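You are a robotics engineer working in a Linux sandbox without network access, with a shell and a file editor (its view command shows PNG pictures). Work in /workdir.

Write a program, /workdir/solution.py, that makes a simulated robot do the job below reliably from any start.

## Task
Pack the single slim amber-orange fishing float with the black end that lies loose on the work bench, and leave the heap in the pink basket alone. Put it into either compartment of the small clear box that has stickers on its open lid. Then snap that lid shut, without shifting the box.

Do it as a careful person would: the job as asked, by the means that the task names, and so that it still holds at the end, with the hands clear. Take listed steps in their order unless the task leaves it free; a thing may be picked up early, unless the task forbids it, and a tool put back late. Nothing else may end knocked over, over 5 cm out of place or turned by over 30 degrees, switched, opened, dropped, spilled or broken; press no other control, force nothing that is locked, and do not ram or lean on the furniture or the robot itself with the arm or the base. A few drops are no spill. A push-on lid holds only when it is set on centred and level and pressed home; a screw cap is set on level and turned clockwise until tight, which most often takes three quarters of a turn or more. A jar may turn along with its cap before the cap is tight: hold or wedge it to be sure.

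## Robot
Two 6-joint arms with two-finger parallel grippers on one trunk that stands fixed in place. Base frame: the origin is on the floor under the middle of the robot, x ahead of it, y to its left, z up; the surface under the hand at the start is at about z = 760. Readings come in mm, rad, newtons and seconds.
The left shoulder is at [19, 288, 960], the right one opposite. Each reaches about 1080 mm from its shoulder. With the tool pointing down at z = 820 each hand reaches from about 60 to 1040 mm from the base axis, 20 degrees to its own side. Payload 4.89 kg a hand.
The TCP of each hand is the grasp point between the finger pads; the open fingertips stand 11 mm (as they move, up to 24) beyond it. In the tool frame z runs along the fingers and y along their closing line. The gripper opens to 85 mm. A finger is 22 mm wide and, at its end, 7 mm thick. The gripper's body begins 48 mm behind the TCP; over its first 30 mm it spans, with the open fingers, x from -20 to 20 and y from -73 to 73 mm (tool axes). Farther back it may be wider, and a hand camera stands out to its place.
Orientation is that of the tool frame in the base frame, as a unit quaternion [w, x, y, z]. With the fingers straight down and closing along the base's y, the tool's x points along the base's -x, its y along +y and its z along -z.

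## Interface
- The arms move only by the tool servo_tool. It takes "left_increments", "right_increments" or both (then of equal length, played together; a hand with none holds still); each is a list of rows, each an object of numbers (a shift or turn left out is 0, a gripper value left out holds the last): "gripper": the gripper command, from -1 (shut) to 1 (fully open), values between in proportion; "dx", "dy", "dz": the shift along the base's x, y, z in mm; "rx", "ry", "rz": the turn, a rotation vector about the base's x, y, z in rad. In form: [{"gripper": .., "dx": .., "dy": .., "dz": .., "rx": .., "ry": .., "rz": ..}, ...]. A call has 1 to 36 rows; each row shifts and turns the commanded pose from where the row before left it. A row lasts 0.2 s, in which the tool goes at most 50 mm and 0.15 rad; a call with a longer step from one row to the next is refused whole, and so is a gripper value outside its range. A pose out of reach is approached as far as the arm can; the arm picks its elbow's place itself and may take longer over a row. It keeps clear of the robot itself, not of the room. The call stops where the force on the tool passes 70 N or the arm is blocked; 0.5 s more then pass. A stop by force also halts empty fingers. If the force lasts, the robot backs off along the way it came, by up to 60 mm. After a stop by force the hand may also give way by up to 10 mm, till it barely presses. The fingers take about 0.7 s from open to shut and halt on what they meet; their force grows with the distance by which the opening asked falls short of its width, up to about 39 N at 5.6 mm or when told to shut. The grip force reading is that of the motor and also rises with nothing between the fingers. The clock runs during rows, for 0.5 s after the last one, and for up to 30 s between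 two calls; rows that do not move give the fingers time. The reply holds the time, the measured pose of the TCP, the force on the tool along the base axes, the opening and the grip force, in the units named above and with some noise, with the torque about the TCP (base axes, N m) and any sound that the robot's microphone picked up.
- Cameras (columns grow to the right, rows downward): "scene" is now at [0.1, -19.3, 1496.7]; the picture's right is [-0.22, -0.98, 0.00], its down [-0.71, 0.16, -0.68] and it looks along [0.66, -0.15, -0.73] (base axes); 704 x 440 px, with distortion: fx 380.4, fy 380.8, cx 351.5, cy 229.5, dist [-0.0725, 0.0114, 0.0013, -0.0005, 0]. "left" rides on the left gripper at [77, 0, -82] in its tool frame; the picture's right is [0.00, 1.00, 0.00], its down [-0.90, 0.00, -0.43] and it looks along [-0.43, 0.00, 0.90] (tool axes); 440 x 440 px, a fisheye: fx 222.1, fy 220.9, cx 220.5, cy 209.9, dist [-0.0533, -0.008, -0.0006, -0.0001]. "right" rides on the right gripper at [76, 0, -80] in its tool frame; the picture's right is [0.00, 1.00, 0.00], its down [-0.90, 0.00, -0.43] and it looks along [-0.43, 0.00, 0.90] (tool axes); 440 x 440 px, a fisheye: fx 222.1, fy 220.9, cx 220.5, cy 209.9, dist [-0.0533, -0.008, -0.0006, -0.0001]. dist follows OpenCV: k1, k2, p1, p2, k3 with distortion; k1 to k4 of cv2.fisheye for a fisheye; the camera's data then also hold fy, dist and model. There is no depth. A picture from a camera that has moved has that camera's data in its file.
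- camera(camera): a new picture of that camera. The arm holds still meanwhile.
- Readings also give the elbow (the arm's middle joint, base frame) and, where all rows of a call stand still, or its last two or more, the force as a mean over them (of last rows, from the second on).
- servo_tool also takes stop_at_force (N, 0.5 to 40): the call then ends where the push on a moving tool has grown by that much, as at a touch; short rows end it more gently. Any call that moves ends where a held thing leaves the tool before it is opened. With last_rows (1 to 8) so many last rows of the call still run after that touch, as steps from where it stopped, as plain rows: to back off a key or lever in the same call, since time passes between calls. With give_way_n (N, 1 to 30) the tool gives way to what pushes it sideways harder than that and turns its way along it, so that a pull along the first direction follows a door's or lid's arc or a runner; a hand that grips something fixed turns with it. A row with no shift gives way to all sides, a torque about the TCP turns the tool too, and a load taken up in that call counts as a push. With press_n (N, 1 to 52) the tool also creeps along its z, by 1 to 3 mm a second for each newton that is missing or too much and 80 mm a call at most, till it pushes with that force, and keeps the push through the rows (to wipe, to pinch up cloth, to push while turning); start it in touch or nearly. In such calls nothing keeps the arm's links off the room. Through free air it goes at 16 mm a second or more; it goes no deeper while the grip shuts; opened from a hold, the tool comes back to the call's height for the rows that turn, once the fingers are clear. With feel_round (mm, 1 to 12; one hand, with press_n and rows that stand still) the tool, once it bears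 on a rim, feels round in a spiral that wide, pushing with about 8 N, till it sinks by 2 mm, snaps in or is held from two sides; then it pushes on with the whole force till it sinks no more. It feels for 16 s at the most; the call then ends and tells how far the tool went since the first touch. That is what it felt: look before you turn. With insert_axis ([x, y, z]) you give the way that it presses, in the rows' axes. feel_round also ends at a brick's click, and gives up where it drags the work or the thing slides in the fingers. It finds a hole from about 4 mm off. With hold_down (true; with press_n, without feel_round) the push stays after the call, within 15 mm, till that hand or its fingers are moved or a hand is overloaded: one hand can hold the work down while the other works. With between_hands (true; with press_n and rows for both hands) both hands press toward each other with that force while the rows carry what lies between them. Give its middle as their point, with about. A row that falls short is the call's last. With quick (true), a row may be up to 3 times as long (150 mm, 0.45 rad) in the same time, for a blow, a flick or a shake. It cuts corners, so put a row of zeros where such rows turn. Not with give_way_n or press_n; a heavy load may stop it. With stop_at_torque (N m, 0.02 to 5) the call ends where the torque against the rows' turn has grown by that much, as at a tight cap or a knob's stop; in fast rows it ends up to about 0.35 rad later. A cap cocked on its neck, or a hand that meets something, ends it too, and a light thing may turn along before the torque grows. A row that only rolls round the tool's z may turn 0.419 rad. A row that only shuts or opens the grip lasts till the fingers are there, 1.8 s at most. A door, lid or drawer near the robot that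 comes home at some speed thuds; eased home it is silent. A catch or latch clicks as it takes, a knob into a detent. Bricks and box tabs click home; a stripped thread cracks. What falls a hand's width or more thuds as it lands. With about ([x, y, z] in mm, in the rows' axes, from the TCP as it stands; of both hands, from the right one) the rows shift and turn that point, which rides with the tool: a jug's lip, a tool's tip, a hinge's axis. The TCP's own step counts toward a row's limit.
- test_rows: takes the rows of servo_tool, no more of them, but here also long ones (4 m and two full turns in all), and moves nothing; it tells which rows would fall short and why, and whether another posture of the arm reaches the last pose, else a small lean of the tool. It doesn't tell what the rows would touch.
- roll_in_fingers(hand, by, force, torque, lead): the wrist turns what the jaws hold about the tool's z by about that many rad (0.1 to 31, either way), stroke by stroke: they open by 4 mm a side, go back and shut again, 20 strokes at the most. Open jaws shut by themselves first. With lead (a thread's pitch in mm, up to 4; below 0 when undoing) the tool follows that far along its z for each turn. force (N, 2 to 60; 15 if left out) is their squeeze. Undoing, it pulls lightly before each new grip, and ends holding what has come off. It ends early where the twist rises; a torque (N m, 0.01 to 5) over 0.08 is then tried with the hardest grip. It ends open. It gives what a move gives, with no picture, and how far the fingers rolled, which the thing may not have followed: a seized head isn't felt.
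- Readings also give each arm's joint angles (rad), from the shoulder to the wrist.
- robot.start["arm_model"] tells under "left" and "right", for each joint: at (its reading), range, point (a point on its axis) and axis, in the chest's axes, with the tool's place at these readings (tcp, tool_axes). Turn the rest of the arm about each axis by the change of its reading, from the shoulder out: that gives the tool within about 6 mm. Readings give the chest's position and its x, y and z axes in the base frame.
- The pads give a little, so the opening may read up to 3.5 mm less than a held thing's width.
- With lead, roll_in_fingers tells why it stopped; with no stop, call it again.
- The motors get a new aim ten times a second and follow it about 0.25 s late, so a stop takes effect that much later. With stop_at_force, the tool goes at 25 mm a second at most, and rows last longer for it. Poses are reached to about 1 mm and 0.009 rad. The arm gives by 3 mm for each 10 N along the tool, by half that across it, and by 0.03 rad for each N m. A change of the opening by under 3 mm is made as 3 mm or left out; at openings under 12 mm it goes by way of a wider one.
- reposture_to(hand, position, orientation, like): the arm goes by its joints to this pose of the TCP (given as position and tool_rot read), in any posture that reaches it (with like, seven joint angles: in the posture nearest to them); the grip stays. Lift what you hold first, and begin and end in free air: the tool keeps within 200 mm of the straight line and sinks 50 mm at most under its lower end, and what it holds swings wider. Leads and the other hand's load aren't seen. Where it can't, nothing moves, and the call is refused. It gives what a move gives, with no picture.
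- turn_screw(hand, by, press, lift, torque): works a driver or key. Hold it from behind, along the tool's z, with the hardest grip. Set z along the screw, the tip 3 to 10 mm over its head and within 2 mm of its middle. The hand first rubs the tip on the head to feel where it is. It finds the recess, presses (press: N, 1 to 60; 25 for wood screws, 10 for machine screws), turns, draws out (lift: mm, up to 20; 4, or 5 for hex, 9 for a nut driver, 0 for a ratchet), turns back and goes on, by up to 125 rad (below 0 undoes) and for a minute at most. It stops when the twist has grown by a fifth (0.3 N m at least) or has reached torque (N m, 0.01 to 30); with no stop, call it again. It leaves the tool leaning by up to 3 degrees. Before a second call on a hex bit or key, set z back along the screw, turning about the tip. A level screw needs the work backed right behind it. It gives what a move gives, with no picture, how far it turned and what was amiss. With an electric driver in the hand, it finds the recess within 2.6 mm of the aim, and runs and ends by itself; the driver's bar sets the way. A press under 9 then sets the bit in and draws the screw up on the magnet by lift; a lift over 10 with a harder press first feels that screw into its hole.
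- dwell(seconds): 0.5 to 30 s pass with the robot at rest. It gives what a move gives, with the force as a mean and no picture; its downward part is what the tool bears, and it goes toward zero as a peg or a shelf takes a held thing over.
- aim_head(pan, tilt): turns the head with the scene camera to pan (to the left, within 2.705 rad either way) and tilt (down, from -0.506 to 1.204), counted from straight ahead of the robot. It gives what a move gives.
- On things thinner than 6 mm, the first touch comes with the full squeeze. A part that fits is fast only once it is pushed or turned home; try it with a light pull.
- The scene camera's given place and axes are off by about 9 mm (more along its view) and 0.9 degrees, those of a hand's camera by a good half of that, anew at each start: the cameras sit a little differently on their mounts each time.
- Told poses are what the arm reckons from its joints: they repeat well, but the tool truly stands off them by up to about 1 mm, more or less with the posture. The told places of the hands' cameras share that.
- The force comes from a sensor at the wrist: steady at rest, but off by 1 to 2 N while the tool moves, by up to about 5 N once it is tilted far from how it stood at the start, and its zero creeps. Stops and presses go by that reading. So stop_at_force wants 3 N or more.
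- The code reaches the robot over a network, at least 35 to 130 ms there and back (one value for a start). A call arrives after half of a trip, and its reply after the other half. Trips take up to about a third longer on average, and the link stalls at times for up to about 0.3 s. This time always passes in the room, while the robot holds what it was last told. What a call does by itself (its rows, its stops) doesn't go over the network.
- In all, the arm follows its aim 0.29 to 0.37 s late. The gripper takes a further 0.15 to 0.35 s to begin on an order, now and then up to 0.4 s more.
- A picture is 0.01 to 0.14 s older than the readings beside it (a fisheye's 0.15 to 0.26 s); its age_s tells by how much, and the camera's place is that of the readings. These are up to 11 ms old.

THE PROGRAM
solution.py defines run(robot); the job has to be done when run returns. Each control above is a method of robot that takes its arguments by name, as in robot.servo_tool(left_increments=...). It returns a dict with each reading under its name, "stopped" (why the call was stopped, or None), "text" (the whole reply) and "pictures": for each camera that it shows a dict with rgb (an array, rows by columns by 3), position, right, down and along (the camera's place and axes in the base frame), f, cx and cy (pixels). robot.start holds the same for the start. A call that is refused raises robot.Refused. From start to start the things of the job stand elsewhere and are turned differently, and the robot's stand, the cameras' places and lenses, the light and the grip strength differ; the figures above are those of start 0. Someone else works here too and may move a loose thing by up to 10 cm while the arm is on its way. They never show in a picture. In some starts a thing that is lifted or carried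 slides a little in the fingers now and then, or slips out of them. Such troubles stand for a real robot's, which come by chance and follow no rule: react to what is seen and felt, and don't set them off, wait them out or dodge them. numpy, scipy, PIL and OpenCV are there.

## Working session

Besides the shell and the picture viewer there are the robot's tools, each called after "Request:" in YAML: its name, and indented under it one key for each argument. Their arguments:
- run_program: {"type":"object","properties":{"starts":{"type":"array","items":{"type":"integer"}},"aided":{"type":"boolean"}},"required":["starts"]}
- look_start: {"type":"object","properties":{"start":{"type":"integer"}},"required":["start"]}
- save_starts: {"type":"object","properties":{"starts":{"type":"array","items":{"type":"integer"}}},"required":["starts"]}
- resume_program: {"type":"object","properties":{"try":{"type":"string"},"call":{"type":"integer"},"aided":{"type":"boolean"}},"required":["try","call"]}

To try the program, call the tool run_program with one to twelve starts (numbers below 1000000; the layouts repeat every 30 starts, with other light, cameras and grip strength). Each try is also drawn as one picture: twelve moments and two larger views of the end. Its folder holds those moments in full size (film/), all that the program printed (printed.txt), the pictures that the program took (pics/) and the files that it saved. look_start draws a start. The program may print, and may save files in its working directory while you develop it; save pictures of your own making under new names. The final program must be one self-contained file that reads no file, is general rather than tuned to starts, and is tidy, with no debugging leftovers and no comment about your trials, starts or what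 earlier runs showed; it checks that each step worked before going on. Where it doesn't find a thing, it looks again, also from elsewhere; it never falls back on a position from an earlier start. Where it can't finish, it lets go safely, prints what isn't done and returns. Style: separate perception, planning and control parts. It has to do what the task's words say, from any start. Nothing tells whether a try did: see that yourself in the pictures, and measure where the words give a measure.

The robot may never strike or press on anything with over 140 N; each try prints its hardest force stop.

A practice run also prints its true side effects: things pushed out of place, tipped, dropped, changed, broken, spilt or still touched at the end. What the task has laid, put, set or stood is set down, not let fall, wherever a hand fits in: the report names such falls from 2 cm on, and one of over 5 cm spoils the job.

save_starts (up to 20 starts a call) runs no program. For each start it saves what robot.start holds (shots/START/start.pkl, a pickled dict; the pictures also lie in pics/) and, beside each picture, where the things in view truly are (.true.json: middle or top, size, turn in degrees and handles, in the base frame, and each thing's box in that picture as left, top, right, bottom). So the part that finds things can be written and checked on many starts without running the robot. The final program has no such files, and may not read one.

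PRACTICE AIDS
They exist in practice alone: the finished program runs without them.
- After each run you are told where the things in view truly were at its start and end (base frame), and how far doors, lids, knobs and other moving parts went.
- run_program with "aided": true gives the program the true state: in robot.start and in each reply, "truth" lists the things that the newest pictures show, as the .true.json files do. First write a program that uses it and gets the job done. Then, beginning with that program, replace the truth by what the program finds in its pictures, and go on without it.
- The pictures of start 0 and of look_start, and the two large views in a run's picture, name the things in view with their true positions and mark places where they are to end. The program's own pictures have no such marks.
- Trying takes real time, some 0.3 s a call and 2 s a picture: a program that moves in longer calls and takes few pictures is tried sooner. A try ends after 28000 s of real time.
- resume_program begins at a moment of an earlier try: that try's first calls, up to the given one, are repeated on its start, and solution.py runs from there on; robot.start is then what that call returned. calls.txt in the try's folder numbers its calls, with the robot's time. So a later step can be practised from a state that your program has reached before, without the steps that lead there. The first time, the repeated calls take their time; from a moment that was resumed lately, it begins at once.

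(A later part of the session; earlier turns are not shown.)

Request:
run_program:
  starts: [300010,330011,360012,390013,420014,450015,480016,510017,540018,570019]
  aided: false

```text
start 300010: the program ran to its end; ended at 151 s after 76 calls; force stops 0; side effects: none; picture: runs/027_start300010/film.png
truly, at the start (base frame, mm): amber float middle [827.0, 184.0, 765.0], turned -147.0 degrees; labelled sorting box middle [591.0, 125.0, 775.0], turned -125.0 degrees; labelled sorting box lid middle [651.0, 83.0, 827.0], turned to 120.1 degrees (shut 0.0, open 182.0)
truly, at the end (base frame, mm): amber float middle [603.0, 153.0, 768.0], turned -36.0 degrees; labelled sorting box middle [590.0, 126.0, 775.0], turned -126.0 degrees; labelled sorting box lid middle [590.0, 125.0, 796.0], turned to -0.0 degrees (shut 0.0, open 182.0); orange float middle [891.0, 33.0, 812.0], turned 112.0 degrees; wooden float middle [890.0, 16.0, 819.0], turned 90.0 degrees; pink float middle [893.0, 42.0, 799.0], turned -93.0 degrees; large lime float middle [926.0, 52.0, 827.0], turned 6.0 degrees; red and navy float middle [900.0, -15.0, 814.0], turned -117.0 degrees; large lime float middle [916.0, -15.0, 820.0], turned -97.0 degrees; wooden float middle [901.0, -52.0, 820.0], turned -63.0 degrees; wooden float middle [896.0, -74.0, 821.0], turned -79.0 degrees; orange float middle [899.0, -52.0, 807.0], turned -85.0 degrees; orange float middle [935.0, -33.0, 822.0], turned 4.0 degrees; wooden float middle [952.0, 13.0, 822.0], turned 54.0 degrees
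truly, parts that move: labelled sorting box lid turns from 0 (shut) to 182 (open) degrees: 120.1 at the start, -0 to 121.1 on the way, -0 at the end
Done: the float is in the box and the lid is snapped shut.

start 330011: the program ran to its end; ended at 145 s after 72 calls; force stops 0; side effects: none; picture: runs/027_start330011/film.png
truly, at the start (base frame, mm): amber float middle [624.0, 158.0, 765.0], turned 46.0 degrees; labelled sorting box middle [640.0, -151.0, 775.0], turned 90.0 degrees; labelled sorting box lid middle [566.0, -151.0, 827.0], turned to 120.1 degrees (shut 0.0, open 182.0); white bottle cap middle [840.0, -350.0, 766.0], turned -90.0 degrees; mobile phone middle [786.0, -456.0, 764.0], turned -84.0 degrees
truly, at the end (base frame, mm): amber float middle [644.0, -182.0, 768.0], turned 179.0 degrees; labelled sorting box middle [639.0, -152.0, 775.0], turned 89.0 degrees; labelled sorting box lid middle [638.0, -152.0, 796.0], turned to -0.0 degrees (shut 0.0, open 182.0); wooden float middle [896.0, -74.0, 821.0], turned -79.0 degrees; wooden float middle [901.0, -52.0, 820.0], turned -63.0 degrees; lime barrel float middle [899.0, -28.0, 822.0], turned -47.0 degrees; orange float middle [899.0, -52.0, 807.0], turned -85.0 degrees; red and navy float middle [900.0, -15.0, 814.0], turned -117.0 degrees; wooden float middle [890.0, 16.0, 819.0], turned 90.0 degrees; orange float middle [903.0, -20.0, 799.0], turned -47.0 degrees; large lime float middle [916.0, -15.0, 820.0], turned -97.0 degrees; large lime float middle [911.0, 7.0, 810.0], turned 37.0 degrees; orange float middle [891.0, 33.0, 812.0], turned 112.0 degrees; orange float middle [909.0, 21.0, 814.0], turned 42.0 degrees; white bottle cap middle [840.0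, -350.0, 766.0], turned -90.0 degrees; lime barrel float middle [959.0, -59.0, 817.0], turned 79.0 degrees
truly, parts that move: labelled sorting box lid turns from 0 (shut) to 182 (open) degrees: 120.1 at the start, -0 to 120.1 on the way, -0 at the end; pliers handle turns from 0 (shut) to 28 (open) degrees: 0 at the start, 0 to 0 on the way, 0 at the end; swivel box lid turns from 0 (shut) to 182 (open) degrees: -0 at the start, -0 to -0 on the way, -0 at the end
Done: the float is in the box and the lid is snapped shut.

start 360012: the program ran to its end; ended at 150 s after 70 calls; force stops 0; side effects: none; picture: runs/027_start360012/film.png
truly, at the start (base frame, mm): amber float middle [546.0, -156.0, 765.0], turned -124.0 degrees; labelled sorting box middle [564.0, -42.0, 775.0], turned -22.0 degrees; labelled sorting box lid middle [591.0, 27.0, 827.0], turned to 120.1 degrees (shut 0.0, open 182.0); white bottle cap middle [790.0, -400.0, 766.0], turned -90.0 degrees; mobile phone middle [736.0, -506.0, 764.0], turned -84.0 degrees; small lime float middle [917.0, -128.0, 814.0], turned 98.0 degrees; steel rod middle [888.0, -381.0, 762.0], turned -87.0 degrees; pliers handle middle [882.0, -407.0, 765.0], turned to 0.0 degrees (shut 0.0, open 28.0); wooden float middle [936.0, -133.0, 818.0], turned 53.0 degrees; flat-nosed pliers middle [882.0, -421.0, 764.0], turned -90.0 degrees; small lime float middle [928.0, -83.0, 829.0], turned 64.0 degrees; orange float middle [936.0, -118.0, 813.0], turned 27.0 degrees; wooden float middle [906.0, 15.0, 819.0], turned -28.0 degrees; small lime float middle [956.0, -125.0, 822.0], turned 55.0 degrees; pink basket middle [939.0, -61.0, 842.0], turned -86.0 degrees; frosted sorting box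 middle [982.0, -249.0, 805.0], turned -89.0 degrees
truly, at the end (base frame, mm): amber float middle [534.0, -35.0, 768.0], turned 68.0 degrees; labelled sorting box middle [564.0, -42.0, 775.0], turned -22.0 degrees; labelled sorting box lid middle [564.0, -41.0, 796.0], turned to -0.0 degrees (shut 0.0, open 182.0); wooden float middle [840.0, -34.0, 819.0], turned 90.0 degrees; lime barrel float middle [849.0, -78.0, 822.0], turned -47.0 degrees; wooden float middle [851.0, -102.0, 820.0], turned -63.0 degrees; orange float middle [841.0, -17.0, 812.0], turned 112.0 degrees; small lime float middle [843.0, 12.0, 817.0], turned 72.0 degrees; red and navy float middle [850.0, -65.0, 814.0], turned -117.0 degrees; orange float middle [849.0, -102.0, 807.0], turned -85.0 degrees; orange float middle [859.0, -29.0, 814.0], turned 42.0 degrees; orange float middle [853.0, -70.0, 799.0], turned -47.0 degrees; large lime float middle [861.0, -43.0, 810.0], turned 37.0 degrees; pink float middle [843.0, -8.0, 799.0], turned -93.0 degrees; lime barrel float middle [851.0, -129.0, 808.0], turned -81.0 degrees; large lime float middle [866.0, -65.0, 820.0], turned -97.0 degrees
truly, parts that move: labelled sorting box lid turns from 0 (shut) to 182 (open) degrees: 120.1 at the start, -0 to 120.1 on the way, -0 at the end; pliers handle turns from 0 (shut) to 28 (open) degrees: 0 at the start, 0 to 0 on the way, 0 at the end
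Done: the float is in the box and the lid is snapped shut.

start 390013: the program ran to its end; ended at 139 s after 71 calls; force stops 0; side effects: none; picture: runs/027_start390013/film.png
truly, at the start (base frame, mm): amber float middle [524.0, 171.0, 765.0], turned -25.0 degrees; labelled sorting box middle [519.0, 48.0, 775.0], turned 79.0 degrees; labelled sorting box lid middle [446.0, 62.0, 827.0], turned to 120.1 degrees (shut 0.0, open 182.0); knotted bead bag middle [973.0, 398.0, 856.0], turned -93.0 degrees; maroon bead bag middle [968.0, 462.0, 853.0], turned -93.0 degrees; small paper bag middle [991.0, 465.0, 852.0]; wooden float middle [840.0, -34.0, 819.0], turned 90.0 degrees
truly, at the end (base frame, mm): amber float middle [517.0, 15.0, 768.0], turned 169.0 degrees; labelled sorting box middle [517.0, 47.0, 775.0], turned 79.0 degrees; labelled sorting box lid middle [517.0, 47.0, 796.0], turned to -0.0 degrees (shut 0.0, open 182.0); wooden float middle [928.0, -52.0, 823.0], turned -85.0 degrees; small lime float middle [928.0, -83.0, 829.0], turned 64.0 degrees; pink basket middle [939.0, -61.0, 842.0], turned -86.0 degrees
truly, parts that move: labelled sorting box lid turns from 0 (shut) to 182 (open) degrees: 120.1 at the start, -0 to 120.1 on the way, -0 at the end
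Done: the float is in the box and the lid is snapped shut.

start 420014: the program ran to its end; ended at 138 s after 68 calls; force stops 0; side effects: none; picture: runs/027_start420014/film.png
truly, at the start (base frame, mm): amber float middle [630.0, 184.0, 765.0], turned 94.0 degrees; labelled sorting box middle [528.0, 16.0, 775.0], turned -169.0 degrees; labelled sorting box lid middle [542.0, -56.0, 827.0], turned to 120.1 degrees (shut 0.0, open 182.0); white bottle cap middle [790.0, -400.0, 766.0], turned -90.0 degrees; wooden float middle [936.0, -133.0, 818.0], turned 53.0 degrees; wooden float middle [918.0, -73.0, 822.0], turned 36.0 degrees; small lime float middle [928.0, -83.0, 829.0], turned 64.0 degrees; mobile phone middle [736.0, -506.0, 764.0], turned -84.0 degrees; small lime float middle [956.0, -125.0, 822.0], turned 55.0 degrees; steel rod middle [888.0, -381.0, 762.0], turned -87.0 degrees; pink basket middle [939.0, -61.0, 842.0], turned -86.0 degrees; pliers handle middle [882.0, -407.0, 765.0], turned to 0.0 degrees (shut 0.0, open 28.0); wooden float middle [928.0, -52.0, 823.0], turned -85.0 degrees; large lime float middle [951.0, -89.0, 819.0], turned -109.0 degrees; flat-nosed pliers middle [882.0, -421.0, 764.0], turned -90.0 degrees; lime barrel float middle [981.0, -126.0, 823.0], turned -4.0 degrees
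truly, at the end (base frame, mm): amber float middle [557.0, 29.0, 768.0], turned -79.0 degrees; labelled sorting box middle [529.0, 16.0, 775.0], turned -168.0 degrees; labelled sorting box lid middle [529.0, 16.0, 796.0], turned to -0.0 degrees (shut 0.0, open 182.0); wooden float middle [928.0, -52.0, 823.0], turned -85.0 degrees
truly, parts that move: labelled sorting box lid turns from 0 (shut) to 182 (open) degrees: 120.1 at the start, -0 to 120.1 on the way, -0 at the end; pliers handle turns from 0 (shut) to 28 (open) degrees: 0 at the start, 0 to 0 on the way, 0 at the end
Done: the float is in the box and the lid is snapped shut.

start 450015: the program ran to its end; ended at 155 s after 76 calls; force stops 0; side effects: none; picture: runs/027_start450015/film.png
truly, at the start (base frame, mm): amber float middle [664.0, 131.0, 765.0], turned 0.0 degrees; labelled sorting box middle [678.0, -154.0, 775.0], turned 143.0 degrees; labelled sorting box lid middle [634.0, -213.0, 827.0], turned to 120.1 degrees (shut 0.0, open 182.0); small lime float middle [924.0, 22.0, 819.0], turned 79.0 degrees; white bottle cap middle [790.0, -400.0, 766.0], turned -90.0 degrees; mobile phone middle [736.0, -506.0, 764.0], turned -84.0 degrees; small lime float middle [942.0, 24.0, 821.0], turned -32.0 degrees; wooden float middle [928.0, -52.0, 823.0], turned -85.0 degrees; red and navy float middle [957.0, 3.0, 814.0], turned -169.0 degrees; wooden float middle [918.0, -73.0, 822.0], turned 36.0 degrees; pink float middle [976.0, 15.0, 815.0], turned -68.0 degrees; pink basket middle [939.0, -61.0, 842.0], turned -86.0 degrees
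truly, at the end (base frame, mm): amber float middle [706.0, -168.0, 768.0], turned -127.0 degrees; labelled sorting box middle [678.0, -154.0, 775.0], turned 144.0 degrees; labelled sorting box lid middle [678.0, -154.0, 796.0], turned to -0.0 degrees (shut 0.0, open 182.0); lime barrel float middle [909.0, -108.0, 817.0], turned 79.0 degrees; large lime float middle [876.0, 2.0, 827.0], turned 6.0 degrees; pink float middle [903.0, -62.0, 815.0], turned 39.0 degrees; red and navy float middle [908.0, -140.0, 810.0], turned -58.0 degrees; wooden float middle [902.0, -37.0, 822.0], turned 54.0 degrees; wooden float middle [918.0, -73.0, 822.0], turned 36.0 degrees; small lime float middle [917.0, -128.0, 814.0], turned 98.0 degrees; pink float middle [908.0, -95.0, 811.0], turned 177.0 degrees; orange float middle [901.0, -20.0, 822.0], turned 32.0 degrees; small lime float middle [928.0, -83.0, 829.0], turned 64.0 degrees; red and navy float middle [917.0, -46.0, 815.0], turned 23.0 degrees; wooden float middle [936.0, -133.0, 818.0], turned 53.0 degrees; pink basket middle [939.0, -61.0, 842.0], turned -86.0 degrees
truly, parts that move: labelled sorting box lid turns from 0 (shut) to 182 (open) degrees: 120.1 at the start, -0 to 120.2 on the way, -0 at the end; pliers handle turns from 0 (shut) to 28 (open) degrees: 0 at the start, 0 to 0 on the way, 0 at the end
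Done: the float is in the box and the lid is snapped shut.

start 480016: the program ran to its end; ended at 134 s after 68 calls; force stops 0; side effects: none; picture: runs/027_start480016/film.png
truly, at the start (base frame, mm): amber float middle [608.0, -22.0, 765.0], turned -97.0 degrees; labelled sorting box middle [484.0, 98.0, 775.0], turned -85.0 degrees; labelled sorting box lid middle [558.0, 104.0, 827.0], turned to 120.1 degrees (shut 0.0, open 182.0); pink float middle [853.0, -62.0, 815.0], turned 39.0 degrees; wooden float middle [852.0, -37.0, 822.0], turned 54.0 degrees; lime barrel float middle [859.0, -108.0, 817.0], turned 79.0 degrees; wooden float middle [868.0, -73.0, 822.0], turned 36.0 degrees; small lime float middle [878.0, -82.0, 829.0], turned 64.0 degrees; pink basket middle [889.0, -61.0, 842.0], turned -86.0 degrees; pink float middle [869.0, -22.0, 819.0], turned -50.0 degrees; wooden float middle [856.0, 15.0, 819.0], turned -28.0 degrees; wooden float middle [878.0, -52.0, 823.0], turned -85.0 degrees; wooden float middle [886.0, -133.0, 818.0], turned 53.0 degrees; orange float middle [886.0, -118.0, 813.0], turned 27.0 degrees; small lime float middle [874.0, 22.0, 819.0], turned 79.0 degrees; large lime float middle [901.0, -89.0, 819.0], turned -109.0 degrees
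truly, at the end (base frame, mm): amber float middle [473.0, 127.0, 768.0], turned -175.0 degrees; labelled sorting box middle [483.0, 98.0, 775.0], turned -84.0 degrees; labelled sorting box lid middle [483.0, 98.0, 796.0], turned to -0.0 degrees (shut 0.0, open 182.0); mobile phone middle [686.0, -506.0, 764.0], turned -84.0 degrees
truly, parts that move: labelled sorting box lid turns from 0 (shut) to 182 (open) degrees: 120.1 at the start, -0 to 120.1 on the way, -0 at the end
Done: the float is in the box and the lid is snapped shut.

start 510017: the program ran to its end; ended at 177 s after 85 calls; force stops 0; side effects: none; picture: runs/027_start510017/film.png
truly, at the start (base frame, mm): amber float middle [638.0, 175.0, 765.0], turned 160.0 degrees; labelled sorting box middle [522.0, 87.0, 775.0], turned -14.0 degrees; labelled sorting box lid middle [540.0, 159.0, 827.0], turned to 120.1 degrees (shut 0.0, open 182.0)
truly, at the end (base frame, mm): amber float middle [490.0, 92.0, 768.0], turned -104.0 degrees; labelled sorting box middle [520.0, 87.0, 775.0], turned -14.0 degrees; labelled sorting box lid middle [520.0, 88.0, 796.0], turned to -0.0 degrees (shut 0.0, open 182.0); small lime float middle [924.0, 22.0, 819.0], turned 79.0 degrees
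truly, parts that move: labelled sorting box lid turns from 0 (shut) to 182 (open) degrees: 120.1 at the start, -0 to 120.1 on the way, -0 at the end
Done: the float is in the box and the lid is snapped shut.

start 540018: the program ran to its end; ended at 143 s after 72 calls; force stops 0; side effects: none; picture: runs/027_start540018/film.png
truly, at the start (base frame, mm): amber float middle [782.0, 77.0, 765.0], turned -165.0 degrees; labelled sorting box middle [512.0, -155.0, 775.0], turned -118.0 degrees; labelled sorting box lid middle [577.0, -189.0, 827.0], turned to 120.1 degrees (shut 0.0, open 182.0); mobile phone middle [736.0, -556.0, 764.0], turned -84.0 degrees; small lime float middle [924.0, -28.0, 819.0], turned 79.0 degrees; white bottle cap middle [790.0, -450.0, 766.0], turned -90.0 degrees; small lime float middle [942.0, -25.0, 821.0], turned -32.0 degrees; wooden float middle [928.0, -102.0, 823.0], turned -85.0 degrees; red and navy float middle [957.0, -47.0, 814.0], turned -169.0 degrees; wooden float middle [918.0, -123.0, 822.0], turned 36.0 degrees; pink basket middle [939.0, -111.0, 842.0], turned -86.0 degrees; pink float middle [976.0, -35.0, 815.0], turned -68.0 degrees; pink float middle [965.0, -57.0, 811.0], turned 33.0 degrees; small lime float middle [928.0, -132.0, 829.0], turned 64.0 degrees; orange float middle [987.0, -32.0, 821.0], turned -85.0 degrees; swivel box lid middle [866.0, -598.0, 800.0], turned to -0.0 degrees (shut 0.0, open 182.0)
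truly, at the end (base frame, mm): amber float middle [519.0, -123.0, 768.0], turned 153.0 degrees; labelled sorting box middle [512.0, -154.0, 775.0], turned -117.0 degrees; labelled sorting box lid middle [512.0, -154.0, 796.0], turned to -0.0 degrees (shut 0.0, open 182.0); wooden float middle [840.0, -84.0, 819.0], turned 90.0 degrees; wooden float middle [846.0, -174.0, 821.0], turned -79.0 degrees; lime barrel float middle [849.0, -128.0, 822.0], turned -47.0 degrees; wooden float middle [851.0, -152.0, 820.0], turned -63.0 degrees; orange float middle [841.0, -66.0, 812.0], turned 112.0 degrees; small lime float middle [843.0, -38.0, 817.0], turned 72.0 degrees; red and navy float middle [850.0, -115.0, 814.0], turned -117.0 degrees; orange float middle [849.0, -152.0, 807.0], turned -85.0 degrees; lime barrel float middle [851.0, -179.0, 808.0], turned -81.0 degrees; orange float middle [853.0, -119.0, 799.0], turned -47.0 degrees; orange float middle [848.0, -54.0, 812.0], turned -86.0 degrees; orange float middle [859.0, -79.0, 814.0], turned 42.0 degrees; pink float middle [843.0, -58.0, 799.0], turned -93.0 degrees
truly, parts that move: labelled sorting box lid turns from 0 (shut) to 182 (open) degrees: 120.1 at the start, -0 to 120.1 on the way, -0 at the end; swivel box lid turns from 0 (shut) to 182 (open) degrees: -0 at the start, -0 to -0 on the way, -0 at the end; pliers handle turns from 0 (shut) to 28 (open) degrees: 0 at the start, 0 to 0 on the way, 0 at the end
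Done: the float is in the box and the lid is snapped shut.

start 570019: the program ran to its end; ended at 133 s after 70 calls; force stops 0; side effects: none; picture: runs/027_start570019/film.png
truly, at the start (base frame, mm): amber float middle [481.0, -32.0, 765.0], turned 17.0 degrees; labelled sorting box middle [624.0, -92.0, 775.0], turned -169.0 degrees; labelled sorting box lid middle [638.0, -165.0, 827.0], turned to 120.1 degrees (shut 0.0, open 182.0); mobile phone middle [686.0, -506.0, 764.0], turned -84.0 degrees; white bottle cap middle [740.0, -400.0, 766.0], turned -90.0 degrees; swivel box lid middle [816.0, -548.0, 800.0], turned to -0.0 degrees (shut 0.0, open 182.0); wooden float middle [856.0, 15.0, 819.0], turned -28.0 degrees; pink float middle [846.0, -20.0, 811.0], turned -58.0 degrees; swivel bag middle [815.0, -504.0, 774.0], turned 5.0 degrees; pliers handle middle [832.0, -407.0, 765.0], turned to 0.0 degrees (shut 0.0, open 28.0); flat-nosed pliers middle [832.0, -421.0, 764.0], turned -90.0 degrees; wooden float middle [852.0, -37.0, 822.0], turned 54.0 degrees; wooden float middle [867.0, -2.0, 818.0], turned 149.0 degrees; swivel box middle [816.0, -548.0, 777.0], turned -87.0 degrees; pink float middle [869.0, -22.0, 819.0], turned -50.0 degrees; steel rod middle [838.0, -381.0, 762.0], turned -87.0 degrees
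truly, at the end (base frame, mm): amber float middle [655.0, -79.0, 768.0], turned -81.0 degrees; labelled sorting box middle [624.0, -91.0, 775.0], turned -170.0 degrees; labelled sorting box lid middle [624.0, -91.0, 796.0], turned to -0.0 degrees (shut 0.0, open 182.0); pink basket middle [889.0, -61.0, 842.0], turned -86.0 degrees; red and navy float middle [907.0, 3.0, 814.0], turned -169.0 degrees; red and navy float middle [922.0, -26.0, 819.0], turned 30.0 degrees; orange float middle [931.0, -36.0, 823.0], turned 29.0 degrees; wooden float middle [939.0, -82.0, 820.0], turned 117.0 degrees; small lime float middle [943.0, -49.0, 821.0], turned -126.0 degrees; orange float middle [937.0, 18.0, 821.0], turned -85.0 degrees; wooden float middle [962.0, -41.0, 821.0], turned 65.0 degrees; folded lap desk middle [964.0, -66.0, 775.0], turned -90.0 degrees; large lime float middle [987.0, -102.0, 812.0], turned -87.0 degrees; frosted sorting box middle [932.0, -249.0, 805.0], turned -89.0 degrees; white bottle cap middle [740.0, -400.0, 766.0], turned -90.0 degrees; steel rod middle [838.0, -381.0, 762.0], turned -87.0 degrees
truly, parts that move: labelled sorting box lid turns from 0 (shut) to 182 (open) degrees: 120.1 at the start, -0 to 120.1 on the way, -0 at the end; swivel box lid turns from 0 (shut) to 182 (open) degrees: -0 at the start, -0 to -0 on the way, -0 at the end; pliers handle turns from 0 (shut) to 28 (open) degrees: 0 at the start, 0 to 0 on the way, 0 at the end
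Done: the float is in the box and the lid is snapped shut.
```

```bash
cd /workdir && md5sum solution.py /tmp/solution_025.py && ls runs/026_start5010 && grep -l "Trying\|Not done" runs/02[567]_*/printed.txt; grep -i -l "stop" runs/02[567]_*/calls.txt; for r in 025_start232 026_start5010 026_start18005 026_start7021; do echo $r; tail -10 runs/$r/calls.txt | awk 'NR>1{printf "%s:%.1f ",$1,$2-p}{p=$2}END{print ""}'; done
```

```text
76210675ee8c845f735b87fb7aa61486  solution.py
76210675ee8c845f735b87fb7aa61486  /tmp/solution_025.py
calls.txt
film
film.png
pics
printed.txt
solution.py
025_start232
61:1.5 62:1.5 63:1.5 64:1.5 65:1.4 66:1.4 67:4.7 68:1.2 69:2.6 
026_start5010
64:1.5 65:1.5 66:1.6 67:1.5 68:1.4 69:1.3 70:4.8 71:1.1 72:2.7 
026_start18005
68:1.5 69:1.5 70:1.4 71:1.5 72:1.3 73:1.3 74:4.6 75:1.1 76:2.7 
026_start7021
61:1.4 62:1.5 63:1.5 64:1.5 65:1.5 66:1.3 67:4.5 68:1.1 69:2.7 
```

View /workdir/runs/027_start510017/film.png

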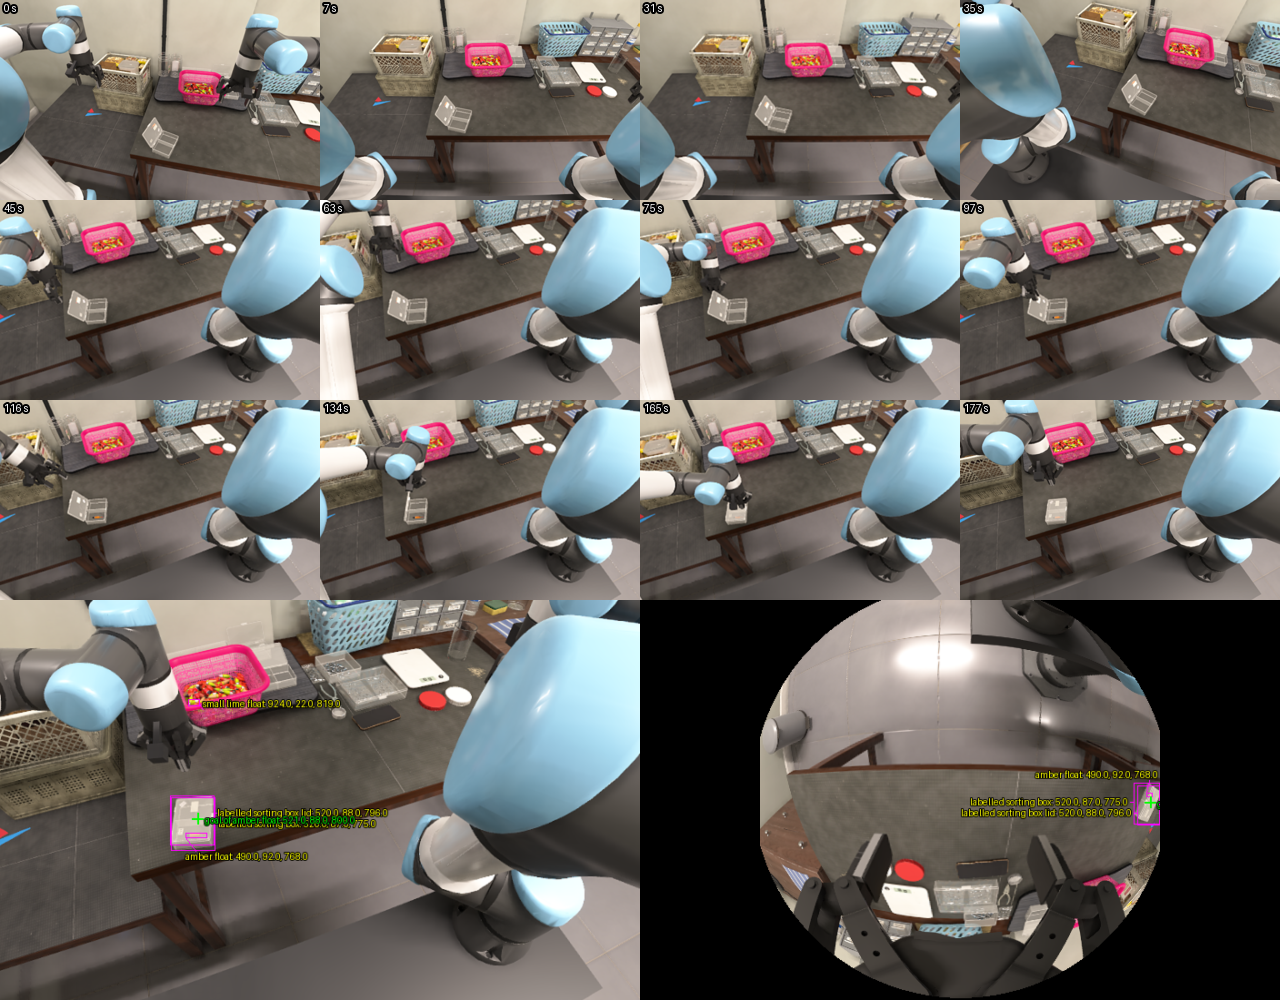

